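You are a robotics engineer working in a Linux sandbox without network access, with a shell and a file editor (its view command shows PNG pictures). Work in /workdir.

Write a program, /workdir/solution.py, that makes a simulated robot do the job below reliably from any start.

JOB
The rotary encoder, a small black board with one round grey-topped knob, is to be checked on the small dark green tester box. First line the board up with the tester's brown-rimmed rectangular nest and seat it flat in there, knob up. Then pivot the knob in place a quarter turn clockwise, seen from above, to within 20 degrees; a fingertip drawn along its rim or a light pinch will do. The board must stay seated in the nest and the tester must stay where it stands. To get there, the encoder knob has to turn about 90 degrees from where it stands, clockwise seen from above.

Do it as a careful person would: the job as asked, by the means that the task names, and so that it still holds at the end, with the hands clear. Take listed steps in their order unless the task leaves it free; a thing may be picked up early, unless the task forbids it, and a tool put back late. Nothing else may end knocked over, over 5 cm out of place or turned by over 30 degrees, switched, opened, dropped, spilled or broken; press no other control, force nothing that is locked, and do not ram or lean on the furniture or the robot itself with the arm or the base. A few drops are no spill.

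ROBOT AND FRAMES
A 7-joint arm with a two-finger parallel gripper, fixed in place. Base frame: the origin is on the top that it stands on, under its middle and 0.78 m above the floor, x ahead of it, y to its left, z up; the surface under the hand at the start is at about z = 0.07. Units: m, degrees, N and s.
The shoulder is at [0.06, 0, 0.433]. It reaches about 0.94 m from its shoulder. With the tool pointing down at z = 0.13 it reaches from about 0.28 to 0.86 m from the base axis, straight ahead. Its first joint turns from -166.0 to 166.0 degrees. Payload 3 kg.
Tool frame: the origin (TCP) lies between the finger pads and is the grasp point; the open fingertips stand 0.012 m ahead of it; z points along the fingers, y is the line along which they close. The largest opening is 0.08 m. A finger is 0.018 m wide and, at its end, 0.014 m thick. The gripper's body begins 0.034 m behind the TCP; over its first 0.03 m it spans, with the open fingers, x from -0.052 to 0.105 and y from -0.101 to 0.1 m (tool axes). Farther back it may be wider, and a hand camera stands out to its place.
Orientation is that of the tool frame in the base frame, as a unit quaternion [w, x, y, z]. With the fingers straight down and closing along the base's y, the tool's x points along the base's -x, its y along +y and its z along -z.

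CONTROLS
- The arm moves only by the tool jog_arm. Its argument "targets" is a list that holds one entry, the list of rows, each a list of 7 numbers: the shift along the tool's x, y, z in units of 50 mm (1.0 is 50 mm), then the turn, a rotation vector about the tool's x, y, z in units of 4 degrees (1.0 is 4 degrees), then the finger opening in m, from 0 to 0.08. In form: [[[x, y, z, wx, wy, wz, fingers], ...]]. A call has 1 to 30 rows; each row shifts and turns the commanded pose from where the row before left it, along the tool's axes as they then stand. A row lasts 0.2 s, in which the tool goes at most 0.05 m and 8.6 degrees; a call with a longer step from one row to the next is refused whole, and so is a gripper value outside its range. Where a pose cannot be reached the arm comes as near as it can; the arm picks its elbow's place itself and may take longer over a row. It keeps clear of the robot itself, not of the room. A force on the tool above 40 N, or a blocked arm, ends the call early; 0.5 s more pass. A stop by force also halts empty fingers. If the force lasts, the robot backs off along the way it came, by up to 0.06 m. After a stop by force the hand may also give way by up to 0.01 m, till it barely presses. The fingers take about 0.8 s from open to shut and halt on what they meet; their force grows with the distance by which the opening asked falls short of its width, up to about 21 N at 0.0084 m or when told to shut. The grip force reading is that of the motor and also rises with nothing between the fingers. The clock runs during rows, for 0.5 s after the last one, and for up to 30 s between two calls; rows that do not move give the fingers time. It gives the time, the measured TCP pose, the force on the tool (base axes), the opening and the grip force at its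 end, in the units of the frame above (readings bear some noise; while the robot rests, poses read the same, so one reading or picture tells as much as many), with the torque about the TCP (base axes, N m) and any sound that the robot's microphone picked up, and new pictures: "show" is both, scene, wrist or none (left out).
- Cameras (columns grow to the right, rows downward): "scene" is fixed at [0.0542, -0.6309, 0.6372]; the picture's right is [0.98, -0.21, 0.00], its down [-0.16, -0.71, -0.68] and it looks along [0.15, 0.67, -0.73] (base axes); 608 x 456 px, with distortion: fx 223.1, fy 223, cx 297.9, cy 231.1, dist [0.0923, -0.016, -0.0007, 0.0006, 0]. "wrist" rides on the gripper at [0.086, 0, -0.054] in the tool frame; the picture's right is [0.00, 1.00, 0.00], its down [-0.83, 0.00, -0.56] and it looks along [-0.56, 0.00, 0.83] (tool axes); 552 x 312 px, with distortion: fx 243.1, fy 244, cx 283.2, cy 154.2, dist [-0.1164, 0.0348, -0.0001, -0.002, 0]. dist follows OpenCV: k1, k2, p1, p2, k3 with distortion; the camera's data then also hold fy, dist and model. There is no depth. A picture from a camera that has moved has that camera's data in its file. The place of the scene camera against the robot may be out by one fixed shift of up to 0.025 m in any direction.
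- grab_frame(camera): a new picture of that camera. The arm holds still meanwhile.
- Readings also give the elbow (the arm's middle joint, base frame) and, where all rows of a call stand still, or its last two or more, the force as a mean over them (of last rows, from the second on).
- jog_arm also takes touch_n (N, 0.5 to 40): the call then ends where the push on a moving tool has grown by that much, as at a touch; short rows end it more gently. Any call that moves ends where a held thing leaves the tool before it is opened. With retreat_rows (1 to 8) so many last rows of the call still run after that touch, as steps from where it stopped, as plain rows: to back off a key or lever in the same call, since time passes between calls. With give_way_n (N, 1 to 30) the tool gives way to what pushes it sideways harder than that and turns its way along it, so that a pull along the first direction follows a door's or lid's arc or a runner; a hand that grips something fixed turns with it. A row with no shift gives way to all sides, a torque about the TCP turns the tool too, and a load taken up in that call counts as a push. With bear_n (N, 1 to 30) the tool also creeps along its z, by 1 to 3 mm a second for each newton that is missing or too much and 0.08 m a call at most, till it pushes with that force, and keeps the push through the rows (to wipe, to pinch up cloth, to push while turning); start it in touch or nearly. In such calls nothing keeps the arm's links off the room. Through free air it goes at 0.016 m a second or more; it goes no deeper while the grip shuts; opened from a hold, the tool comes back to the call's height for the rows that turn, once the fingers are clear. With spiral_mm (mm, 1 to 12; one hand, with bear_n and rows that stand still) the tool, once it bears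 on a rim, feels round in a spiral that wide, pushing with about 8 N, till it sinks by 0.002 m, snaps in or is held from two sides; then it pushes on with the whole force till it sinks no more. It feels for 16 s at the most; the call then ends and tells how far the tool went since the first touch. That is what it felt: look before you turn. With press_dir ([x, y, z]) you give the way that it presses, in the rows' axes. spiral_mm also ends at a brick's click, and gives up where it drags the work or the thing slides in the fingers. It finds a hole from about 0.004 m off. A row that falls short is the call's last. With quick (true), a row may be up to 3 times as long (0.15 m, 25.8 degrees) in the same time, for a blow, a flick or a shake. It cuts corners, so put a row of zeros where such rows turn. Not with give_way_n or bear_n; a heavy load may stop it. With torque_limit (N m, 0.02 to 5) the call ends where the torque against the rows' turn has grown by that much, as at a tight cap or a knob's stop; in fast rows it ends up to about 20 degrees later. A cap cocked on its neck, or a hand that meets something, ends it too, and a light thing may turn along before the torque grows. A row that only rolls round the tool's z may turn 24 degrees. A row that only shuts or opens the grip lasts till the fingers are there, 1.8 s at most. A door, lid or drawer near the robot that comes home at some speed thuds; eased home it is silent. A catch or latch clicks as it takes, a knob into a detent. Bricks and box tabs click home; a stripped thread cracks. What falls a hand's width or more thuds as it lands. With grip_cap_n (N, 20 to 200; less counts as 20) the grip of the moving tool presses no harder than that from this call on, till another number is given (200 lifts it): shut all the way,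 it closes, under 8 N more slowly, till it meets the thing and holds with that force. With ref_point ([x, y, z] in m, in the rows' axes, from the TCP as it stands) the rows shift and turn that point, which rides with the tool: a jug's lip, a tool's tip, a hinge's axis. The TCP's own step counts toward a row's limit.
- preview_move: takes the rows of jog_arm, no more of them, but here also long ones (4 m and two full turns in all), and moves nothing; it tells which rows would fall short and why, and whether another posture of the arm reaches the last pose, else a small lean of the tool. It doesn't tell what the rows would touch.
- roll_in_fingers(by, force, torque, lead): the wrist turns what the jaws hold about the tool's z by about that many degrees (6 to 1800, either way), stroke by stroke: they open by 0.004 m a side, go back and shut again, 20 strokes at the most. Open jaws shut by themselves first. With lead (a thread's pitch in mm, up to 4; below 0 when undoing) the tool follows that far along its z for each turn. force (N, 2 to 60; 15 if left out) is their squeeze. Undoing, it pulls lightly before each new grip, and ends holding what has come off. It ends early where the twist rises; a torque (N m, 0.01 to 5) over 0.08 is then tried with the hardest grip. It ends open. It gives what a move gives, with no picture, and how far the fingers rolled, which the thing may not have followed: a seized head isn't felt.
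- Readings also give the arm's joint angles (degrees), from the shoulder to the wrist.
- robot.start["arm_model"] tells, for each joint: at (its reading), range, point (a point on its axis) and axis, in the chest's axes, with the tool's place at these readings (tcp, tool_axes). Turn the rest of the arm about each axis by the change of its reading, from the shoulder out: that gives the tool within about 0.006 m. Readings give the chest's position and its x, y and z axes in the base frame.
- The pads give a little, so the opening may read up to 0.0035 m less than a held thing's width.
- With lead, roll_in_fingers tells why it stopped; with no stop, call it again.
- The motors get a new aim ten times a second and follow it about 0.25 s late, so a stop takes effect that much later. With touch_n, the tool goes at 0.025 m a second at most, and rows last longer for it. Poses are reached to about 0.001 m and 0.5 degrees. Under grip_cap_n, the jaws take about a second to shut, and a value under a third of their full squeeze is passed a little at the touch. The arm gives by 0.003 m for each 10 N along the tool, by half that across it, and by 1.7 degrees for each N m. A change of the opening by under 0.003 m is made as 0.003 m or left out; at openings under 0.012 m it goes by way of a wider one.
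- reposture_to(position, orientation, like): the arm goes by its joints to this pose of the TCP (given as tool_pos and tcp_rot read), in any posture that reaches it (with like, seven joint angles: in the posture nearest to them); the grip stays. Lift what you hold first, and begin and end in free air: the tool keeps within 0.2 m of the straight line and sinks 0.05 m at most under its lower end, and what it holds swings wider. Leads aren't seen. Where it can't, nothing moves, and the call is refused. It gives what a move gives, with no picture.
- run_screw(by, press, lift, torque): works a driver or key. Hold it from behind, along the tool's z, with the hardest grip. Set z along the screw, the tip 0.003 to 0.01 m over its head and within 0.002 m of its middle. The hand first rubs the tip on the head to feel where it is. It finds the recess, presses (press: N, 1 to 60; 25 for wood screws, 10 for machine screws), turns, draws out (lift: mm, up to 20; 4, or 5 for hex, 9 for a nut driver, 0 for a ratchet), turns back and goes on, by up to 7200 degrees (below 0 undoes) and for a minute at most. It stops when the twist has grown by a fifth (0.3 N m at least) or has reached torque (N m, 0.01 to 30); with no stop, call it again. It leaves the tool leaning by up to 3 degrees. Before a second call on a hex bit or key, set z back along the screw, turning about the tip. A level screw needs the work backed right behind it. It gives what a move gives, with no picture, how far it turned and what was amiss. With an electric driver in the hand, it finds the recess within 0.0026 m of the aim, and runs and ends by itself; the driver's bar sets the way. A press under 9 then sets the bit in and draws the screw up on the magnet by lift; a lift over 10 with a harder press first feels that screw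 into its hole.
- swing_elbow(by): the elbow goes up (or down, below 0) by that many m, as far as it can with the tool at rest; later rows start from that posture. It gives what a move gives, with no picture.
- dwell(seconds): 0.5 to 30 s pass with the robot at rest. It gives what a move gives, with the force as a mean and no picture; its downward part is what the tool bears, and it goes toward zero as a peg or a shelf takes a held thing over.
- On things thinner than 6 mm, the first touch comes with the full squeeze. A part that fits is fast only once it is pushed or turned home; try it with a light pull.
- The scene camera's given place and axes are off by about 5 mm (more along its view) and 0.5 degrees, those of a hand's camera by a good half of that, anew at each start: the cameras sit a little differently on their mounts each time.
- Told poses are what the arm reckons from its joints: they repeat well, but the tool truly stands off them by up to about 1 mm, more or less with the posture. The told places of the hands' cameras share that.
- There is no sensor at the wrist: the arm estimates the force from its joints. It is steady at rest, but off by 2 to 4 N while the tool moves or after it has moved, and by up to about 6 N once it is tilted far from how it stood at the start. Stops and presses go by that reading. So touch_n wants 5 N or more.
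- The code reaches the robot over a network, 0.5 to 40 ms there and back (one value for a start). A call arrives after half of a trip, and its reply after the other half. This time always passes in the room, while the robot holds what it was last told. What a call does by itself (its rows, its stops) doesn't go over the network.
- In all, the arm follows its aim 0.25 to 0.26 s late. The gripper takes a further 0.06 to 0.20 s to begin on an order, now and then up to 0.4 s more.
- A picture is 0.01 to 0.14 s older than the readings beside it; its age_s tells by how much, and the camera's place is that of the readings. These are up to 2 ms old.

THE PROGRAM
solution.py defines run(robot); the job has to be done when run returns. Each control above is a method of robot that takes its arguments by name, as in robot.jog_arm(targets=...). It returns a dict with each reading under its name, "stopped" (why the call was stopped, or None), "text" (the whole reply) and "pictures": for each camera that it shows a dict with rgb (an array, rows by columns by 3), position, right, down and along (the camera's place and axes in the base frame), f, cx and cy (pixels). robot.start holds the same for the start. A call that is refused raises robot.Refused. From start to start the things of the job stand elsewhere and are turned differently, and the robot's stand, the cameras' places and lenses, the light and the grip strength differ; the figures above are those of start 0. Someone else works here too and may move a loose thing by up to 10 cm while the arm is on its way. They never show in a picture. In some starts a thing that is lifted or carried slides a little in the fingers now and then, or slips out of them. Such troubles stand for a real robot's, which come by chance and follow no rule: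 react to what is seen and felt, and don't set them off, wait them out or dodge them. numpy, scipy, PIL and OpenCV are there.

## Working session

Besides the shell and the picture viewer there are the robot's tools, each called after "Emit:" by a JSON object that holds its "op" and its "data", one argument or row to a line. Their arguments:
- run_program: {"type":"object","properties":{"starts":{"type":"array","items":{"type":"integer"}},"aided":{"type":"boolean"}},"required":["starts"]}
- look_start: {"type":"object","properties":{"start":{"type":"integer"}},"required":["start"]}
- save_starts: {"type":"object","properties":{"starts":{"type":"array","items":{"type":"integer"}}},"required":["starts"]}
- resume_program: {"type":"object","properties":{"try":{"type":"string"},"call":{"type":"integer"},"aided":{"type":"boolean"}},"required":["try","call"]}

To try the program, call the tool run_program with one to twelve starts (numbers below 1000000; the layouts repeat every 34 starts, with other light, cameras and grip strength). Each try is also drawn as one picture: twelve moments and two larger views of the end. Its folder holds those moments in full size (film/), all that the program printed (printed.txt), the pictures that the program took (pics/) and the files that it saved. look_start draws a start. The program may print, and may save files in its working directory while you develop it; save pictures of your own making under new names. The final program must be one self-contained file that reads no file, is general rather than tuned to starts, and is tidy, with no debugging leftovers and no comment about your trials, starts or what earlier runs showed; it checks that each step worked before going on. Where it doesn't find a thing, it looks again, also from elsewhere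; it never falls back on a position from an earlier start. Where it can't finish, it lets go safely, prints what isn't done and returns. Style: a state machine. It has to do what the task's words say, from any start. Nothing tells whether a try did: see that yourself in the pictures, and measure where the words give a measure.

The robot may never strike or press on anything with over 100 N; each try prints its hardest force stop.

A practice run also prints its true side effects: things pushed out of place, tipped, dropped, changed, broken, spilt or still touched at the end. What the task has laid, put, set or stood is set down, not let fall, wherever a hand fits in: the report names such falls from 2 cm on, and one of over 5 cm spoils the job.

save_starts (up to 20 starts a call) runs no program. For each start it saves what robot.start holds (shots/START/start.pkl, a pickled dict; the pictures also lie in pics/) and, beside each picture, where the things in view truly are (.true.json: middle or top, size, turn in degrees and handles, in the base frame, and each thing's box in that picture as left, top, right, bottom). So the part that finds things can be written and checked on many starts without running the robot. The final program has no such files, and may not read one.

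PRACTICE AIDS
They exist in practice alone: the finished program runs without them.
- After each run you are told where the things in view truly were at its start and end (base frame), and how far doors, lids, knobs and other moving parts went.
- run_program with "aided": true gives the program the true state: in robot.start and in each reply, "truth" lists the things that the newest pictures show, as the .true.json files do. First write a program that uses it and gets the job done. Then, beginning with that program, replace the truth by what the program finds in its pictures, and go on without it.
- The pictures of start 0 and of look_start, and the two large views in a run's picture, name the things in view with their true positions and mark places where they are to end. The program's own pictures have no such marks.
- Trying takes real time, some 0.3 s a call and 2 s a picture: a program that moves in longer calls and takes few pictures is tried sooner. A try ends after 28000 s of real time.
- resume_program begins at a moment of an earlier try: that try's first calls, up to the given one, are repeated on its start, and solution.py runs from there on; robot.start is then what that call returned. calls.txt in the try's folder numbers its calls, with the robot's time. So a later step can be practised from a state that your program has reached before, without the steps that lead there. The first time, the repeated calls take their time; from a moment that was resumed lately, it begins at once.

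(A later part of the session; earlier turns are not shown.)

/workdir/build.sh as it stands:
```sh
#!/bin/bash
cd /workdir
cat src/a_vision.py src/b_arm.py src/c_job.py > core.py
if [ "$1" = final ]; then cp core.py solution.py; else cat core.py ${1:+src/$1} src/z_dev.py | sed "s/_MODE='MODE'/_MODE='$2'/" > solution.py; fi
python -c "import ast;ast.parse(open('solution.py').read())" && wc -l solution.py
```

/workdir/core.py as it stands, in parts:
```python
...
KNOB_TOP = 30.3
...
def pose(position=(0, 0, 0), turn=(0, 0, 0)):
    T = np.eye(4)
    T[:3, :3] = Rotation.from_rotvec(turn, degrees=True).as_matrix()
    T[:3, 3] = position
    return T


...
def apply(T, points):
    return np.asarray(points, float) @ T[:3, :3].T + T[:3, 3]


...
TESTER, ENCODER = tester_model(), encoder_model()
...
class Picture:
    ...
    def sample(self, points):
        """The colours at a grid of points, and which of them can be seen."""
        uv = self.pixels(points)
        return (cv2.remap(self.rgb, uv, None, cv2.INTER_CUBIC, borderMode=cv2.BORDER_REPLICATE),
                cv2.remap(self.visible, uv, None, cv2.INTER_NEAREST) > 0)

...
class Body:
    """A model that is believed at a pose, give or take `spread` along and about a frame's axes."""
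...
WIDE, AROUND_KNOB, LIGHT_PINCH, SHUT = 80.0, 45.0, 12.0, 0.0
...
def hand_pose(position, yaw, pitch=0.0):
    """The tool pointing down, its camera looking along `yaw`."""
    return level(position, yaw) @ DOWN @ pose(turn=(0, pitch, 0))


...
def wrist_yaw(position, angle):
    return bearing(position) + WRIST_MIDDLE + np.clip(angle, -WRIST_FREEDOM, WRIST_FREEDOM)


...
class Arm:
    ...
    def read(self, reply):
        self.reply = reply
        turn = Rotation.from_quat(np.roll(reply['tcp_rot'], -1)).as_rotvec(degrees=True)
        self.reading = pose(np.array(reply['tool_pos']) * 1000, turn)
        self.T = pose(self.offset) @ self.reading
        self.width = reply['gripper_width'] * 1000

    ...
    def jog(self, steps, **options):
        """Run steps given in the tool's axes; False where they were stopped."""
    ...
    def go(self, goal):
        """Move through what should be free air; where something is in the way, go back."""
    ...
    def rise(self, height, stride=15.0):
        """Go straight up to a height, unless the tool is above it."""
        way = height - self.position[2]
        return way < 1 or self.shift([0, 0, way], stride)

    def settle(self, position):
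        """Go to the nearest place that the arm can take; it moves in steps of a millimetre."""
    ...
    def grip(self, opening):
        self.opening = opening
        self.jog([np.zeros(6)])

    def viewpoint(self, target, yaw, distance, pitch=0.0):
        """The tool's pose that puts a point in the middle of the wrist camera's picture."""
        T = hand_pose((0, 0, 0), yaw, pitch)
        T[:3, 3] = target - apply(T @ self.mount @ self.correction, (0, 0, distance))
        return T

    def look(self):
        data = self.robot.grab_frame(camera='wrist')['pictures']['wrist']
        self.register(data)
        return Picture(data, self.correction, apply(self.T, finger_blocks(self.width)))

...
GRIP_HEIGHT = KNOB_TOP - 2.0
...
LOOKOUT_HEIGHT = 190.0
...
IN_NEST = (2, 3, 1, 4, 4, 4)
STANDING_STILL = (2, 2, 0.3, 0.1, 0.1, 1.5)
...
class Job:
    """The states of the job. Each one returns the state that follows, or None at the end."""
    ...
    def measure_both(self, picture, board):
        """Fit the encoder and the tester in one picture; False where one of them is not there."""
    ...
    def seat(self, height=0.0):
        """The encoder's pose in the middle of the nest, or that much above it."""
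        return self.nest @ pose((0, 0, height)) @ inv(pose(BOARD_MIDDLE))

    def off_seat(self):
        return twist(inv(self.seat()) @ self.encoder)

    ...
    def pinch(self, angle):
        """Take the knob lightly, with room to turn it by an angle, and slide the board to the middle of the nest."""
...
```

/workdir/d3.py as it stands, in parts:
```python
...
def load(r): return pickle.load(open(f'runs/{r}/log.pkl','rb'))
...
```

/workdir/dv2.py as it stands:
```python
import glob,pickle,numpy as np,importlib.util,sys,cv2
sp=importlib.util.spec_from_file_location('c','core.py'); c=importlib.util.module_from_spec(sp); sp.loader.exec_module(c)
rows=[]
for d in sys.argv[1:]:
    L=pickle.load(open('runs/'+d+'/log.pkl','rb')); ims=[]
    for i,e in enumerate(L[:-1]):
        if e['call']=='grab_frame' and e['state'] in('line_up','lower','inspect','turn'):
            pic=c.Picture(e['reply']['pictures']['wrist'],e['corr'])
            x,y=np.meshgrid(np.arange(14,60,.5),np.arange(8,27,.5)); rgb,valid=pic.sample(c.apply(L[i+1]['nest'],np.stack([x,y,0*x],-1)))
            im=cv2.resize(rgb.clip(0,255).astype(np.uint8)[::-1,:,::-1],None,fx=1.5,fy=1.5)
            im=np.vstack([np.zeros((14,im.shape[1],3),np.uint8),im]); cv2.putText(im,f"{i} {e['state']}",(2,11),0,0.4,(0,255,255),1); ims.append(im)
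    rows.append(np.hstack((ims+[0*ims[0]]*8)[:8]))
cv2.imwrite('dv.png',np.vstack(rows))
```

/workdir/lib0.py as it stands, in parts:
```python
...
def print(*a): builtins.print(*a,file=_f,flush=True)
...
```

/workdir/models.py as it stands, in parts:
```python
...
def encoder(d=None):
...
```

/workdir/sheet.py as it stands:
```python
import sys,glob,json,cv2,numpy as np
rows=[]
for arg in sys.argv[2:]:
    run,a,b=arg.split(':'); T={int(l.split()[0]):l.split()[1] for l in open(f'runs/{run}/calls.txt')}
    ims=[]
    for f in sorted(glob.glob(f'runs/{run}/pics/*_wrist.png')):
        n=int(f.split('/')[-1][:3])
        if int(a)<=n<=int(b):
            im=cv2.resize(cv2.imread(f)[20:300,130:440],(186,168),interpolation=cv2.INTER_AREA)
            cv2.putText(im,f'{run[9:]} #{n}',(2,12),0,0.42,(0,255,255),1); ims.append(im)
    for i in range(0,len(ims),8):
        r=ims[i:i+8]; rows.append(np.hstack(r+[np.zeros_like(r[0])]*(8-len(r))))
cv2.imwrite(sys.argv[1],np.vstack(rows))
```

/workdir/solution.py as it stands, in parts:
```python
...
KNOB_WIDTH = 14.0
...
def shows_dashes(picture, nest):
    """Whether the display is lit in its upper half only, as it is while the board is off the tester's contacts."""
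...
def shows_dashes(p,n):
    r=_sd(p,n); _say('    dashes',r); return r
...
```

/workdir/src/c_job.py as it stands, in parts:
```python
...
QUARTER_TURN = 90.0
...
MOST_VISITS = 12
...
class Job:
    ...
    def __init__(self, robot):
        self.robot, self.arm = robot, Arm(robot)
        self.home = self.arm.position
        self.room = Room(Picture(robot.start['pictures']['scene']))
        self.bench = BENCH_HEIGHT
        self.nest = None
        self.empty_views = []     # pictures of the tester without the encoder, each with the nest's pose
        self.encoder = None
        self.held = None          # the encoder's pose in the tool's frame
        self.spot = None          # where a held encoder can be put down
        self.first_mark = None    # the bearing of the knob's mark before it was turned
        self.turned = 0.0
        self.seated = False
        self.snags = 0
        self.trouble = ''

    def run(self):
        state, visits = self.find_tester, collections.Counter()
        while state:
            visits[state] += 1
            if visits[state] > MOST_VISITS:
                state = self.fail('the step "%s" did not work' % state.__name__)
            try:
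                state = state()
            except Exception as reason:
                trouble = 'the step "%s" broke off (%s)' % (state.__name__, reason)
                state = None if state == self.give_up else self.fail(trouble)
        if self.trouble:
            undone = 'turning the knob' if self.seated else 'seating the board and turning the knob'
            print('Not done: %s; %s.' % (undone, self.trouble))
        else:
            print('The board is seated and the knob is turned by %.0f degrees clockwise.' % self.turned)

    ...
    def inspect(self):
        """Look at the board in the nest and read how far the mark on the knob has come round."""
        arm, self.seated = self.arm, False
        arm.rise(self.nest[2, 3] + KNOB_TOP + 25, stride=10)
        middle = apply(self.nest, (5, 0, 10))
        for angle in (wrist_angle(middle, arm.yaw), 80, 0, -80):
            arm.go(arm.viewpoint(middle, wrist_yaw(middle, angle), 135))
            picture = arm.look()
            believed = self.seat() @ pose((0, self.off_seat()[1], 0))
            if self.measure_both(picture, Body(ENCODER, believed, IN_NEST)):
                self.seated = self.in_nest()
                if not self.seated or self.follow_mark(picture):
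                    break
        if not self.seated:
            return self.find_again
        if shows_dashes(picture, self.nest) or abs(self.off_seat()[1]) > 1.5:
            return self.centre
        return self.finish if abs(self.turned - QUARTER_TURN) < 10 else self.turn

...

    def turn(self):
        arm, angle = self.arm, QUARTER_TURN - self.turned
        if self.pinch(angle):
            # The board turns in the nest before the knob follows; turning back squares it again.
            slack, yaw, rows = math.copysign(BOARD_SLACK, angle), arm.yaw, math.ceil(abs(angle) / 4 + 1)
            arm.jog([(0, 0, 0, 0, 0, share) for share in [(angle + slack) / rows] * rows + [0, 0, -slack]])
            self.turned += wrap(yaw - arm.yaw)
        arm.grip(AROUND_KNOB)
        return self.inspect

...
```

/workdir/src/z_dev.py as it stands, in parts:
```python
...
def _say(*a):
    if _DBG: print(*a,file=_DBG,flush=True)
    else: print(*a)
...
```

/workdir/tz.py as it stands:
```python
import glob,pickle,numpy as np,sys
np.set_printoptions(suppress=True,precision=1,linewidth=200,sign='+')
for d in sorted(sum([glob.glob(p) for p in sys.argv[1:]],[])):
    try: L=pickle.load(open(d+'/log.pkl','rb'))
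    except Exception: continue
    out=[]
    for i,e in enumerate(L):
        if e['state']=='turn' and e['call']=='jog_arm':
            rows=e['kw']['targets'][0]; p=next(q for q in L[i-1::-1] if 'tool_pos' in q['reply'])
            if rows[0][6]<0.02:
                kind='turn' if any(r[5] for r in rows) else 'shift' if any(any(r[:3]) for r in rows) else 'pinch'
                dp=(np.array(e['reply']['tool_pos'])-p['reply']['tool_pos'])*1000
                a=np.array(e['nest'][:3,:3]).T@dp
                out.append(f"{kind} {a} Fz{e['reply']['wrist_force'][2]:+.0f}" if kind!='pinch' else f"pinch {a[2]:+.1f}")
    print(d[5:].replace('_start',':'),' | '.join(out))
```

```bash
cd /workdir && awk '/STATE lower/{p=1} p' runs/031_start188/dbg.txt | grep -v "fit\|pointer" | cut -c1-150; python dv2.py 031_start176 031_start188; python sheet.py t.png 030_start188:38:70 030_start176:38:60; python -c "
import cv2,numpy as np
a,b=cv2.imread('t.png'),cv2.imread('dv.png'); b=np.pad(b,((0,0),(0,a.shape[1]-b.shape[1]),(0,0))); cv2.imwrite('t.png',np.vstack([a,b]))"
```

```text
STATE lower
  #37 jog_arm t 56.9 p [ 313.8 -501.7  119.8] F [-0.3, 0.6, -1.4] w 0.0135 32.0 j7 -114.0 el 0.6459  
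  #38 pic wrist true enc [0.316, -0.499, 0.099] -45.0 1 knob [0.314, -0.502, 0.115] -0.0 nest [0.315, -0.499, 0.09] -45.0
      board in nest [ 0.25  0.48  1.49 -0.02  0.35 -0.15]
  #39 jog_arm t 59.0 p [ 313.8 -501.7  119.9] F [-0.3, 0.6, -1.3] w 0.0446 0.1 j7 -114.0 el 0.6459  
STATE inspect
  #40 jog_arm t 60.1 p [ 313.8 -501.9  144.9] F [0.4, 0.1, -1.6] w 0.0446 0.1 j7 -113.4 el 0.6611  
  #41 jog_arm t 61.3 p [ 323.8 -494.9  161.8] F [-0.1, 1.2, -2.1] w 0.0446 0.1 j7 -111.6 el 0.6709  
  #42 pic wrist true enc [0.317, -0.498, 0.097] -44.0 0 knob [0.315, -0.501, 0.113] -0.0 nest [0.315, -0.499, 0.09] -45.0
      board in nest [0.3  2.37 0.11 0.39 0.24 0.48]
    dashes True
STATE centre
  #43 jog_arm t 63.7 p [ 315.6 -501.1  142.4] F [1.6, 1.3, -0.9] w 0.0446 0.1 j7 -68.1 el 0.6559  
  #44 jog_arm t 65.5 p [ 315.4 -499.7  118.1] F [-0.2, 1.2, -0.8] w 0.0446 0.1 j7 -69.1 el 0.6422  
  #45 pic wrist true enc [0.317, -0.498, 0.097] -44.0 0 knob [0.315, -0.501, 0.113] -0.0 nest [0.315, -0.499, 0.09] -45.0
      board in nest [0.8  2.33 0.26 0.35 0.22 1.27]
  #46 jog_arm t 66.7 p [ 315.6 -499.7  118.4] F [-0.1, 1.3, -0.8] w 0.0446 0.0 j7 -69.1 el 0.643  
  #47 jog_arm t 67.5 p [ 315.8 -501.2  118.4] F [-0.2, 1.4, -0.9] w 0.0446 0.2 j7 -69.1 el 0.6419  
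  #48 jog_arm t 68.8 p [ 315.7 -501.3  118.4] F [-0.2, 1.2, -0.8] w 0.0142 18.2 j7 -69.1 el 0.6419  
  #49 jog_arm t 69.5 p [ 314.9 -500.8  118.3] F [0.0, 1.2, -1.2] w 0.0142 18.3 j7 -69.2 el 0.6419  
  #50 jog_arm t 70.2 p [ 314.4 -501.4  118.3] F [0.4, 1.2, -1.1] w 0.0142 18.3 j7 -69.3 el 0.6421  
  #51 jog_arm t 71.0 p [ 313.6 -501.5  118.4] F [0.6, 0.7, -1.4] w 0.0142 17.8 j7 -69.4 el 0.6421  
  #52 jog_arm t 71.9 p [ 313.7 -501.4  118.3] F [0.2, 0.7, -1.3] w 0.0452 0.0 j7 -69.3 el 0.6421  
STATE inspect
  #53 jog_arm t 73.0 p [ 313.1 -501.2  145.9] F [0.3, 0.5, -0.7] w 0.0452 0.0 j7 -68.2 el 0.659  
  #54 jog_arm t 74.1 p [ 328.6 -502.2  161.5] F [0.7, 1.0, -1.5] w 0.0452 0.1 j7 -65.9 el 0.6638  
  #55 pic wrist true enc [0.315, -0.499, 0.097] -45.0 0 knob [0.313, -0.501, 0.113] 0.4 nest [0.315, -0.499, 0.09] -45.0
      board in nest [-0.15  0.18 -0.26  0.25 -0.46 -0.24]
    dashes False
STATE turn
  #56 jog_arm t 76.6 p [ 312.9 -502.3  143.5] F [0.3, 0.8, -2.4] w 0.0452 0.1 j7 -107.1 el 0.66  
  #57 jog_arm t 78.5 p [ 313.1 -501.2  118.1] F [0.2, 0.8, -0.8] w 0.0452 0.0 j7 -108.7 el 0.6448  
  #58 pic wrist true enc [0.315, -0.499, 0.097] -45.0 0 knob [0.313, -0.501, 0.113] 0.4 nest [0.315, -0.499, 0.09] -45.0
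      board in nest [-0.46  0.18  0.15  0.14 -0.34 -0.86]
  #59 jog_arm t 80.2 p [ 313.1 -501.2  118.2] F [0.3, 0.7, -0.6] w 0.0142 17.8 j7 -108.7 el 0.645  
  #60 jog_arm t 86.3 p [ 313.1 -500.9  118.2] F [0.5, 0.7, -2.1] w 0.0142 18.2 j7 -31.0 el 0.635  
  #61 jog_arm t 87.4 p [ 313.1 -500.9  118.1] F [0.3, 0.8, -2.3] w 0.0452 0.0 j7 -30.9 el 0.635  
STATE inspect
  #62 jog_arm t 88.7 p [ 313.  -500.7  144.9] F [0.3, 0.9, -2.6] w 0.0452 0.0 j7 -29.3 el 0.652  
  #63 jog_arm t 89.8 p [ 325.8 -509.8  161.7] F [0.2, 1.9, -2.2] w 0.0452 0.0 j7 -27.1 el 0.6539  
  #64 pic wrist true enc [0.315, -0.498, 0.097] -44.0 0 knob [0.313, -0.501, 0.113] 94.2 nest [0.315, -0.499, 0.09] -45.0
      board in nest [-0.97  0.52  0.58  0.15 -0.06  0.56]
    dashes False
STATE finish
  #65 jog_arm t 92.0 p [ 326.6 -509.5  259.3] F [-0.6, 2.1, -1.3] w 0.0452 0.0 j7 -20.2 el 0.7  
```

View /workdir/t.png

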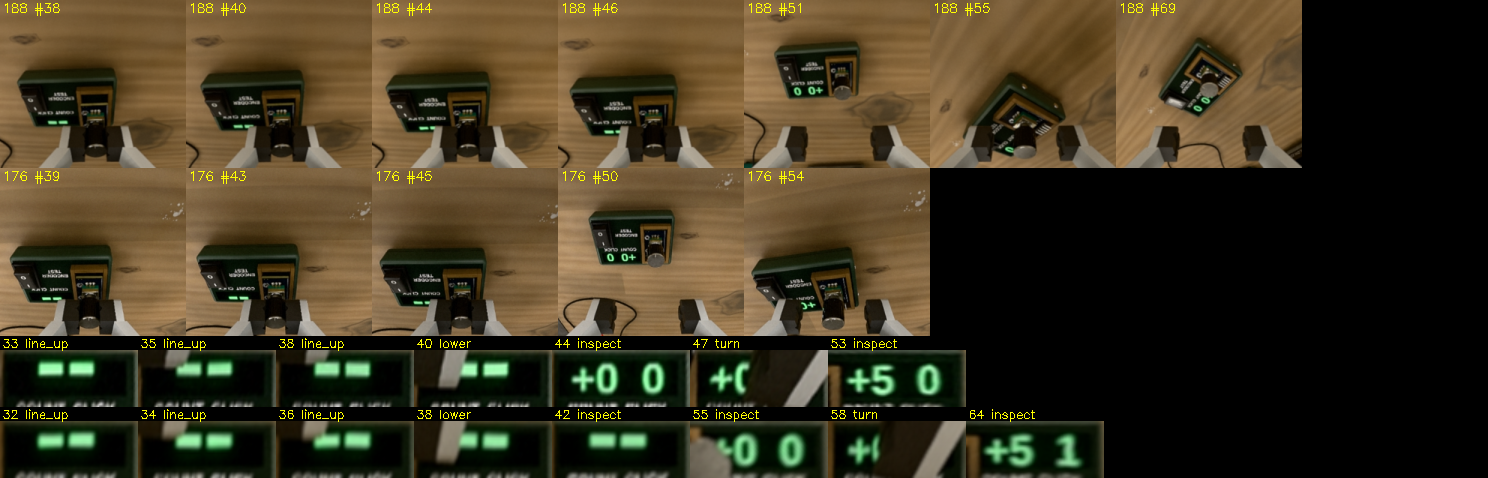

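```bash
cd /workdir && cat > src/y_click.py <<'EOF'


_VARIANTS='MODE_LIST'
def _cycle(self,kind,sign):
    arm=self.arm; angle=90*sign
    global LIGHT_PINCH
    if kind.startswith('roll'):
        knob=apply(self.encoder,(0,0,GRIP_HEIGHT)); arm.opening=AROUND_KNOB
        for height,travel in((25,arm.move),(0,arm.creep)): travel(hand_pose(knob+(0,0,height),wrist_yaw(knob,angle/2)))
        self.measure_both(arm.look(),Body(ENCODER,self.encoder,STANDING_STILL)); arm.settle(apply(self.encoder,(0,0,GRIP_HEIGHT)))
        r=self.robot.roll_in_fingers(by=angle,force=float(kind[4:])); arm.read(r); _say('   TEXT',r['text'][:600].replace('\n',' | '))
    elif self.pinch(angle) and kind!='pinch':
        step={'base':4,'slow':1.3,'fast':20}[kind]
        slack,rows=3*sign,math.ceil(abs(angle)/step+1)
        arm.jog([(0,0,0,0,0,s) for s in [(angle+slack)/rows]*rows+[0,0,-slack]])
    arm.grip(AROUND_KNOB)
    arm.rise(self.nest[2,3]+KNOB_TOP+25,stride=10)
    middle=apply(self.nest,(5,0,10)); arm.go(arm.viewpoint(middle,wrist_yaw(middle,-40),135)); p=arm.look()
    self.measure_both(p,Body(ENCODER,self.seat()@pose((0,self.off_seat()[1],0)),IN_NEST))
    return _crop(self,p,f'{kind} {sign:+d}')
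def _crop(self,p,label):
    x,y=np.meshgrid(np.arange(14,60,.5),np.arange(8,27,.5)); rgb,_=p.sample(apply(self.nest,np.stack([x,y,0*x],-1)))
    im=rgb.clip(0,255).astype(np.uint8)[::-1,:,::-1]
    im=np.vstack([np.zeros((14,im.shape[1],3),np.uint8),im]); cv2.putText(im,label,(2,11),0,0.4,(0,255,255),1); return im
def _finish(self):
    ims=[_crop(self,self.arm.look(),'job')]
    for n,kind in enumerate(_MODE.split(',')):
        for sign in (-1,1,-1,1)[:2 if kind=='pinch' else 4]:
            _say('CYCLE',kind,sign); ims.append(_cycle(self,kind,sign))
            rows=[np.hstack((ims[i:i+16]+[0*ims[0]]*16)[:16]) for i in range(0,len(ims),16)]
            cv2.imwrite('clicks.png',np.vstack(rows))
    self.arm.rise(self.bench+LOOKOUT_HEIGHT)
Job.finish=_finish
_MODE='MODE'
EOF
./build.sh y_click.py base,slow,fast,pinch,roll4,roll10
```

```text
1508 solution.py
```

Emit:
{"op": "run_program", "data": {
  "starts": [188,176,22],
  "aided": true
}}

```text
start 188: the program ran to its end; ended at 503 s after 295 calls; force stops 0; side effects: none; picture: runs/032_start188/film.png
truly, at the start (base frame, m): rotary encoder middle [0.046, -0.475, 0.077], turned -132.0 degrees; encoder nest top [0.315, -0.499, 0.09], turned -45.0 degrees; encoder knob middle [0.044, -0.472, 0.093], turned to 0.0 degrees (shut 0.0, open 360.0); tare button middle [0.212, -0.242, 0.089], slid to -0.0 (shut 0.0, open 0.002)
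truly, at the end (base frame, m): rotary encoder middle [0.316, -0.497, 0.097], turned -47.0 degrees; encoder nest top [0.315, -0.499, 0.09], turned -45.0 degrees; encoder knob middle [0.313, -0.499, 0.113], turned to 88.4 degrees (shut 0.0, open 360.0); encoder tester switch middle [0.343, -0.542, 0.094], turned to 12.0 degrees (shut -12.0, open 12.0); encoder tester middle [0.33, -0.514, 0.083], turned -45.0 degrees; hot plate switch middle [0.456, -0.326, 0.097], turned to -12.0 degrees (shut -12.0, open 12.0); probe lead middle [0.543, -0.554, 0.077]; probe lead middle [0.611, -0.527, 0.08]; reflow hot plate middle [0.54, -0.302, 0.104], turned -45.0 degrees; meter dial middle [0.629, -0.431, 0.11], turned to -60.0 degrees (shut -60.0, open 60.0); multimeter middle [0.634, -0.427, 0.093], turned -45.0 degrees; test probe middle [0.707, -0.615, 0.077], turned -45.0 degrees; grey fan switch middle [0.579, -0.181, 0.088], turned to -12.0 degrees (shut -12.0, open 12.0); test probe middle [0.742, -0.58, 0.077], turned -45.0 degrees
truly, parts that move: encoder knob turns from 0 (shut) to 360 (open) degrees: 0 at the start, 0 to 93.7 on the way, 88.4 at the end; tare button slides from 0 (shut) to 2 (open) mm: -0 at the start, -0 to -0 on the way, -0 at the end; encoder tester switch turns from -12 (shut) to 12 (open) degrees: 12 at the start, 12 to 12 on the way, 12 at the end; hot plate switch turns from -12 (shut) to 12 (open) degrees: -12 at the start, -12 to -12 on the way, -12 at the end; meter dial turns from -60 (shut) to 60 (open) degrees: -60 at the start, -60 to -60 on the way, -60 at the end; grey fan switch turns from -12 (shut) to 12 (open) degrees: -12 at the start, -12 to -12 on the way, -12 at the end
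The board is seated and the knob is turned by 93 degrees clockwise.
grasp find_again grasp carry line_up lower inspect centre inspect turn inspect finish

start 176: the program ran to its end; ended at 514 s after 298 calls; force stops 0; side effects: none; picture: runs/032_start176/film.png
truly, at the start (base frame, m): rotary encoder middle [0.223, -0.536, 0.077], turned 5.0 degrees; encoder nest top [0.34, -0.605, 0.09], turned -45.0 degrees; encoder knob middle [0.223, -0.539, 0.093], turned to 0.0 degrees (shut 0.0, open 360.0); tare button middle [0.236, -0.348, 0.089], slid to -0.0 (shut 0.0, open 0.002); parts scale middle [0.245, -0.299, 0.08], turned -45.0 degrees; hot plate switch middle [0.456, -0.326, 0.097], turned to -12.0 degrees (shut -12.0, open 12.0); encoder tester middle [0.355, -0.621, 0.083], turned -45.0 degrees; encoder tester switch middle [0.368, -0.648, 0.094], turned to 12.0 degrees (shut -12.0, open 12.0); reflow hot plate middle [0.54, -0.302, 0.104], turned -45.0 degrees; probe lead middle [0.543, -0.554, 0.077]; meter dial middle [0.629, -0.431, 0.11], turned to -60.0 degrees (shut -60.0, open 60.0)
truly, at the end (base frame, m): rotary encoder middle [0.34, -0.604, 0.097], turned -46.0 degrees; encoder nest top [0.338, -0.606, 0.09], turned -44.0 degrees; encoder knob middle [0.337, -0.607, 0.113], turned to 93.6 degrees (shut 0.0, open 360.0); encoder tester switch middle [0.367, -0.648, 0.094], turned to 12.0 degrees (shut -12.0, open 12.0); encoder tester middle [0.354, -0.621, 0.083], turned -44.0 degrees; probe lead middle [0.543, -0.554, 0.077]; probe lead middle [0.612, -0.527, 0.08]; tare button middle [0.236, -0.348, 0.089], slid to -0.0 (shut 0.0, open 0.002); hot plate switch middle [0.456, -0.326, 0.097], turned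 to -12.0 degrees (shut -12.0, open 12.0); meter dial middle [0.629, -0.431, 0.11], turned to -60.0 degrees (shut -60.0, open 60.0); parts scale middle [0.245, -0.299, 0.08], turned -45.0 degrees; multimeter middle [0.634, -0.427, 0.093], turned -45.0 degrees; test probe middle [0.707, -0.615, 0.077], turned -45.0 degrees; reflow hot plate middle [0.54, -0.302, 0.104], turned -45.0 degrees; test probe middle [0.743, -0.58, 0.077], turned -45.0 degrees
truly, parts that move: encoder knob turns from 0 (shut) to 360 (open) degrees: 0 at the start, -0.1 to 95.4 on the way, 93.6 at the end; tare button slides from 0 (shut) to 2 (open) mm: -0 at the start, -0 to -0 on the way, -0 at the end; hot plate switch turns from -12 (shut) to 12 (open) degrees: -12 at the start, -12 to -12 on the way, -12 at the end; encoder tester switch turns from -12 (shut) to 12 (open) degrees: 12 at the start, 12 to 12 on the way, 12 at the end; meter dial turns from -60 (shut) to 60 (open) degrees: -60 at the start, -60 to -60 on the way, -60 at the end
The board is seated and the knob is turned by 94 degrees clockwise.
grasp find_again grasp carry line_up lower inspect turn inspect centre inspect finish

start 22: the program ran to its end; ended at 482 s after 271 calls; force stops 0; side effects: none; picture: runs/032_start22/film.png
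truly, at the start (base frame, m): rotary encoder middle [0.22, -0.49, 0.077], turned 60.0 degrees; encoder nest top [0.362, -0.475, 0.09], turned -45.0 degrees; encoder knob middle [0.222, -0.492, 0.093], turned to 0.0 degrees (shut 0.0, open 360.0); tare button middle [0.259, -0.218, 0.089], slid to -0.0 (shut 0.0, open 0.002); parts scale middle [0.268, -0.169, 0.08], turned -45.0 degrees; encoder tester middle [0.378, -0.491, 0.083], turned -45.0 degrees; encoder tester switch middle [0.39, -0.518, 0.094], turned to 12.0 degrees (shut -12.0, open 12.0)
truly, at the end (base frame, m): rotary encoder middle [0.366, -0.471, 0.097], turned -46.0 degrees; encoder nest top [0.363, -0.475, 0.09], turned -45.0 degrees; encoder knob middle [0.363, -0.473, 0.113], turned to 88.9 degrees (shut 0.0, open 360.0); encoder tester switch middle [0.39, -0.518, 0.094], turned to 12.0 degrees (shut -12.0, open 12.0); encoder tester middle [0.378, -0.491, 0.083], turned -45.0 degrees; probe lead middle [0.579, -0.519, 0.077]; hot plate switch middle [0.491, -0.291, 0.097], turned to -12.0 degrees (shut -12.0, open 12.0); probe lead middle [0.647, -0.491, 0.08]; meter dial middle [0.665, -0.396, 0.11], turned to -60.0 degrees (shut -60.0, open 60.0); reflow hot plate middle [0.575, -0.266, 0.104], turned -45.0 degrees; multimeter middle [0.669, -0.391, 0.093], turned -45.0 degrees; test probe middle [0.778, -0.544, 0.077], turned -45.0 degrees
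truly, parts that move: encoder knob turns from 0 (shut) to 360 (open) degrees: 0 at the start, -0.7 to 92.6 on the way, 88.9 at the end; tare button slides from 0 (shut) to 2 (open) mm: -0 at the start, -0 to -0 on the way, -0 at the end; encoder tester switch turns from -12 (shut) to 12 (open) degrees: 12 at the start, 12 to 12 on the way, 12 at the end; hot plate switch turns from -12 (shut) to 12 (open) degrees: -12 at the start, -12 to -12 on the way, -12 at the end; meter dial turns from -60 (shut) to 60 (open) degrees: -60 at the start, -60 to -60 on the way, -60 at the end; grey fan switch turns from -12 (shut) to 12 (open) degrees: -12 at the start, -12 to -12 on the way, -12 at the end
The board is seated and the knob is turned by 89 degrees clockwise.
grasp carry line_up lower inspect turn inspect finish
```

```bash
cd /workdir && python -c "
import cv2,numpy as np
cv2.imwrite('t.png',np.vstack([cv2.imread(f'runs/032_start{s}/clicks.png') for s in (188,176,22)]))"; grep -m2 TEXT runs/032_start188/dbg.txt; for s in 188 176 22; do echo == $s; awk '/CYCLE/{printf "\n%s %s:",$2,$3} /CYCLE/{p=1} p&&/click/{printf " [%s]",substr($0,index($0,"click"),30)} p&&/true enc/{match($0,/\] -?[0-9.]+ nest/); printf " %s",substr($0,RSTART+2,RLENGTH-7)}' runs/032_start$s/dbg.txt | tr '\n' ';' ; echo; done
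```

```text
   TEXT time_s: 370.1 | tool_pos: [0.3143, -0.5007, 0.1189] | tcp_rot: [-0.003, -0.319, 0.948, 0.001] | wrist_force: [0.3, 0.2, -1.2] | mean force: [0.28, 0.18, -1.15] | ft_torque: [0.1, -0.08, 0.01] | gripper_width: 0.0244 | grip_force: 0.0 | joint angles: [-72.1, 34.9, 8.0, 122.0, -12.2, 23.9, -91.6] | elbow: [0.147, -0.2318, 0.6451] | chest position: [-0.0, 0.0, 0.433] | chest axes: [[1.0, 0.0, 0.0], [0.0, 1.0, 0.0], [0.0, 0.0, 1.0]] | fingers rolled: -90.0 | strokes: 2
   TEXT time_s: 392.1 | tool_pos: [0.3145, -0.5001, 0.1186] | tcp_rot: [-0.002, 0.445, 0.896, -0.001] | wrist_force: [0.1, 0.8, -2.0] | mean force: [0.1, 0.83, -1.96] | ft_torque: [-0.17, -0.1, 0.02] | gripper_width: 0.0244 | grip_force: 0.1 | joint angles: [-52.0, 35.1, -9.7, 122.1, 13.4, 23.9, -19.5] | elbow: [0.202, -0.2039, 0.6448] | chest position: [-0.0, 0.0, 0.433] | chest axes: [[1.0, 0.0, 0.0], [0.0, 1.0, 0.0], [0.0, 0.0, 1.0]] | fingers rolled: 90.0 | strokes: 2
== 188
;base -1: 93.5 2.2;base 1: 2.2 91.4;base -1: 91.4 3.6;base 1: 3.6 91.5;slow -1: 91.5 2.0;slow 1: 2.0 91.0;slow -1: 91.0 1.5;slow 1: 1.5 91.4;fast -1: 91.4 2.0;fast 1: 2.0 93.6;fast -1: 93.6 0.4;fast 1: 0.4 91.3;pinch -1: 91.3 91.3;pinch 1: 91.3 91.3;roll4 -1: 91.3 1.4;roll4 1: 1.4 89.7;roll4 -1: 89.7 1.8;roll4 1: 1.8 90.9;roll10 -1: 90.9 3.7;roll10 1: 3.7 89.5;roll10 -1: 89.5 2.5;roll10 1: 2.5 88.4
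== 176
;base -1: 94.2 2.2;base 1: 2.2 93.4;base -1: 93.4 3.6;base 1: 3.6 92.6;slow -1: 92.6 3.9;slow 1: 3.9 92.8;slow -1: 92.8 4.2;slow 1: 4.2 93.9;fast -1: 93.9 3.7;fast 1: 3.7 94.6;fast -1: 94.6 2.4;fast 1: 2.4 95.4;pinch -1: 95.4 94.2;pinch 1: 94.2 94.4;roll4 -1: 94.4 4.9;roll4 1: 4.9 93.2;roll4 -1: 93.2 6.1;roll4 1: 6.1 92.1;roll10 -1: 92.1 6.9;roll10 1: 6.9 93.4;roll10 -1: 93.4 5.1;roll10 1: 5.1 93.6
== 22
;base -1: 89.5 0.2;base 1: 0.2 89.9;base -1: 89.9 0.1;base 1: 0.1 91.9;slow -1: 91.9 2.3;slow 1: 2.3 90.4;slow -1: 90.4 2.2;slow 1: 2.2 90.6;fast -1: 90.6 -0.4;fast 1: -0.4 91.8;fast -1: 91.8 -0.6;fast 1: -0.6 92.6;pinch -1: 92.6 92.6;pinch 1: 92.6 92.6;roll4 -1: 92.6 0.6;roll4 1: 0.6 89.0;roll4 -1: 89.0 1.1;roll4 1: 1.1 87.6;roll10 -1: 87.6 4.1;roll10 1: 4.1 88.0;roll10 -1: 88.0 0.5;roll10 1: 0.5 88.9
```

View /workdir/t.png

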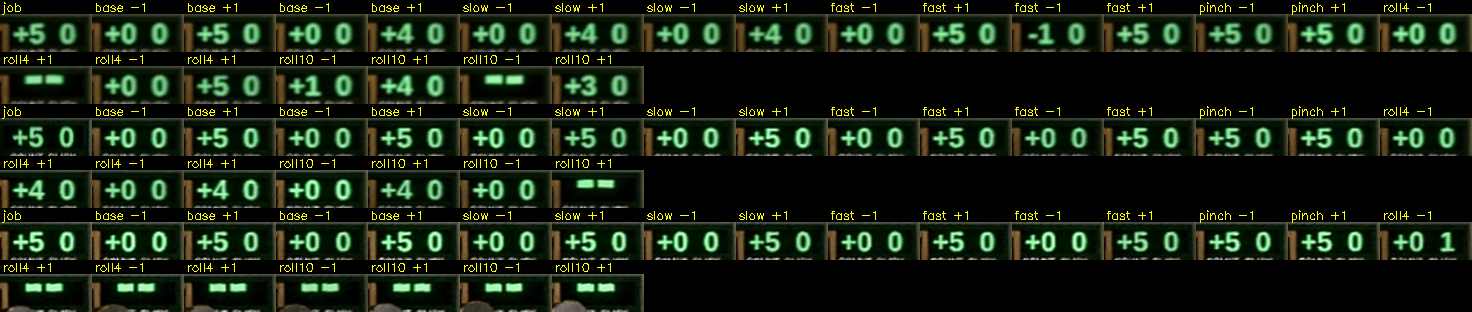

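```bash
cd /workdir && for s in 170 173 176 179 182 185 188 191 194 197 200 203; do python - $s <<'EOF'
import sys
L=[l.split() for l in open(f'runs/030_start{sys.argv[1]}/calls.txt') if l[0].isdigit()]
t=[float(l[1]) for l in L]
print(sys.argv[1],' '.join('g' if L[i][3][0]=='g' else f'{t[i]-t[i-1]:.1f}' for i in range(len(L)-16,len(L))))
EOF
done; python tz.py 'runs/032_start*' 'runs/031*' | cut -c1-220; python - <<'EOF'
import pickle,glob,numpy as np
dz=[]
for d in glob.glob('/workdir/runs/032_start*'):
    L=pickle.load(open(d+'/log.pkl','rb')); z0=None; o=[]
    for i,e in enumerate(L):
        if e['state']=='finish' and e['call']=='jog_arm':
            rows=e['kw']['targets'][0]; z=e['reply']['tool_pos'][2]*1000
            if rows[0][6]<0.02:
                if z0 is None: z0=z; o.append('|')
                else: o.append(('t' if any(r[5] for r in rows) else 's')+f'{z-z0:+.1f}')
            else: z0=None
    print(' '.join(o))
EOF
```

```text
170 1.1 1.1 1.1 g 2.7 1.7 g 1.7 0.7 0.7 6.2 1.1 1.1 1.1 g 2.3
173 2.1 1.3 1.1 g 1.5 1.7 g 1.1 0.8 1.1 5.9 1.1 1.2 1.1 g 2.2
176 1.2 1.1 g 1.5 1.9 g 1.1 1.3 0.7 0.8 5.9 0.9 1.1 1.3 g 2.4
179 2.5 1.1 1.2 g 6.3 g 2.3 1.7 g 5.9 5.9 1.2 1.1 1.2 g 2.2
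182 1.1 1.1 g 1.5 1.7 g 2.2 0.7 0.8 0.7 5.9 1.1 1.1 1.2 g 2.1
185 1.1 1.1 g 1.6 1.8 g 1.1 0.7 0.8 1.3 5.9 1.1 1.2 1.1 g 2.2
188 1.1 1.2 g 2.5 2.0 g 1.1 1.3 0.8 0.7 5.9 1.1 1.1 1.2 g 2.1
191 1.1 1.1 g 1.5 1.7 g 1.2 1.3 0.7 0.7 5.9 1.1 1.1 1.1 g 2.2
194 1.1 g 6.3 g 2.2 1.7 g 1.1 0.7 1.4 5.7 1.1 1.1 1.2 g 2.3
197 g 1.0 0.7 0.7 1.1 0.7 0.7 0.7 0.7 0.7 5.7 1.2 1.1 1.1 g 2.2
200 1.1 1.2 g 6.3 g 2.4 2.0 g 1.1 1.3 5.7 1.1 1.2 1.1 g 2.2
203 g 2.1 1.1 1.1 g 1.8 1.7 g 2.3 0.7 6.1 1.2 1.1 1.1 g 2.3
031:176 pinch +0.0 | turn [+0.4 -0.1 -0. ] Fz+0
031:188 pinch +0.1 | turn [-0.2 +0.2 +0. ] Fz-2
032:176 pinch +0.0 | turn [-0.1 +0.6 +0. ] Fz+0
032:188 pinch +0.2 | turn [+0.5 -0.1 +0. ] Fz-1
032:22 pinch +0.1 | turn [-0.1 -0.4 +0.1] Fz-0
| s+0.0 s+0.0 t+0.0 | t+0.1 | t+0.0 | t+0.1 | t+0.1 t-0.2 t-0.2 | t+0.0 t+0.1 t+0.3 | t+0.0 t-0.1 t-0.1 | t-0.1 t+0.0 t+0.0 | t+0.0 | t+0.1 | t+0.1 | t+0.2 | |
| s+0.1 t+0.2 | t+0.0 | t+0.1 | t+0.1 | t+0.0 t+0.1 t+0.0 | t+0.0 t-0.1 t-0.1 | t+0.0 t+0.1 t+0.0 | t+0.1 t+0.0 t+0.1 | t+0.1 | t+0.0 | t+0.1 | s+0.0 s+0.2 t+0.3 | |
| s+0.1 t+0.3 | t+0.0 | s+0.0 s-0.2 t-0.1 | t+0.0 | t+0.0 t+0.1 t+0.1 | t+0.0 t+0.0 t+0.0 | t+0.1 t+0.1 t+0.2 | t+0.0 t+0.0 t-0.1 | t-0.1 | t+0.3 | t+0.6 | t+0.1 | s-0.1 s+0.0 | s-0.1 s-0.1 s+0.0
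```

```bash
cd /workdir && python - <<'EOF'
s=open('src/c_job.py').read()
s=s.replace("        self.snags = 0\n        self.trouble = ''\n","        self.snags = 0\n        self.visits = collections.Counter()\n        self.trouble = ''\n")
s=s.replace('''        state, visits = self.find_tester, collections.Counter()
        while state:
            visits[state] += 1
            if visits[state] > MOST_VISITS:''','''        state = self.find_tester
        while state:
            self.visits[state] += 1
            if self.visits[state] > MOST_VISITS:''')
i=s.index("        if shows_dashes(picture, self.nest) or"); j=s.index("    def turn(self):")
s=s[:i]+'''        if shows_dashes(picture, self.nest) or (self.off_seat()[1] > 1.3 and self.visits[self.centre] < 3):
            return self.centre
        return self.finish if abs(self.turned - QUARTER_TURN) < 10 else self.turn

    def pinch(self, angle):
        """Take the knob lightly, with room to turn it by an angle; False where that did not work."""
        arm, knob = self.arm, apply(self.encoder, (0, 0, GRIP_HEIGHT))
        arm.opening = AROUND_KNOB
        for height, travel in ((25, arm.move), (0, arm.creep)):
            if not travel(hand_pose(knob + (0, 0, height), wrist_yaw(knob, angle / 2))):
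                return False
        if not self.measure_both(arm.look(), Body(ENCODER, self.encoder, STANDING_STILL)):
            return False
        arm.settle(apply(self.encoder, (0, 0, GRIP_HEIGHT)))
        arm.grip(LIGHT_PINCH)
        return abs(arm.width - KNOB_WIDTH) < 1.5

    def centre(self):
        """Slide the board to the middle of the nest, where it lies on the contacts."""
        arm = self.arm
        if self.pinch(0):
            knob = apply(arm.T, (inv(arm.T) @ self.encoder)[:3, 3] * (1, 0, 1))  # the fingers have centred it
            self.encoder = self.seat()
            arm.settle(arm.position + (self.encoder[:3, 3] - knob) * (1, 1, 0))
        arm.grip(AROUND_KNOB)
        return self.inspect

'''+s[j:]
open('src/c_job.py','w').write(s)
EOF
./build.sh final && cp -r src old/src_v9 && awk 'length>120' solution.py | wc -l && sed -n '/states: turning/,$p' solution.py
```

```text
1404 solution.py
0
    # ---- states: turning

    def inspect(self):
        """Look at the board in the nest and read how far the mark on the knob has come round."""
        arm, self.seated = self.arm, False
        arm.rise(self.nest[2, 3] + KNOB_TOP + 25, stride=10)
        middle = apply(self.nest, (5, 0, 10))
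        for angle in (wrist_angle(middle, arm.yaw), 80, 0, -80):
            arm.go(arm.viewpoint(middle, wrist_yaw(middle, angle), 135))
            picture = arm.look()
            believed = self.seat() @ pose((0, self.off_seat()[1], 0))
            if self.measure_both(picture, Body(ENCODER, believed, IN_NEST)):
                self.seated = self.in_nest()
                if not self.seated or self.follow_mark(picture):
                    break
        if not self.seated:
            return self.find_again
        if shows_dashes(picture, self.nest) or (self.off_seat()[1] > 1.3 and self.visits[self.centre] < 3):
            return self.centre
        return self.finish if abs(self.turned - QUARTER_TURN) < 10 else self.turn

    def pinch(self, angle):
        """Take the knob lightly, with room to turn it by an angle; False where that did not work."""
        arm, knob = self.arm, apply(self.encoder, (0, 0, GRIP_HEIGHT))
        arm.opening = AROUND_KNOB
        for height, travel in ((25, arm.move), (0, arm.creep)):
            if not travel(hand_pose(knob + (0, 0, height), wrist_yaw(knob, angle / 2))):
                return False
        if not self.measure_both(arm.look(), Body(ENCODER, self.encoder, STANDING_STILL)):
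            return False
        arm.settle(apply(self.encoder, (0, 0, GRIP_HEIGHT)))
        arm.grip(LIGHT_PINCH)
        return abs(arm.width - KNOB_WIDTH) < 1.5

    def centre(self):
        """Slide the board to the middle of the nest, where it lies on the contacts."""
        arm = self.arm
        if self.pinch(0):
            knob = apply(arm.T, (inv(arm.T) @ self.encoder)[:3, 3] * (1, 0, 1))  # the fingers have centred it
            self.encoder = self.seat()
            arm.settle(arm.position + (self.encoder[:3, 3] - knob) * (1, 1, 0))
        arm.grip(AROUND_KNOB)
        return self.inspect

    def turn(self):
        arm, angle = self.arm, QUARTER_TURN - self.turned
        if self.pinch(angle):
            # The board turns in the nest before the knob follows; turning back squares it again.
            slack, yaw, rows = math.copysign(BOARD_SLACK, angle), arm.yaw, math.ceil(abs(angle) / 4 + 1)
            arm.jog([(0, 0, 0, 0, 0, share) for share in [(angle + slack) / rows] * rows + [0, 0, -slack]])
            self.turned += wrap(yaw - arm.yaw)
        arm.grip(AROUND_KNOB)
        return self.inspect

    # ---- states: the end

    def finish(self):
        self.arm.rise(self.bench + LOOKOUT_HEIGHT)

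    def give_up(self):
        if self.holding() and self.held is not None:
            self.put_down()
        elif self.arm.opening < KNOB_WIDTH:
            self.arm.grip(self.arm.width + 10)
        self.arm.rise(self.bench + LOOKOUT_HEIGHT)


def run(robot):
    Job(robot).run()
```

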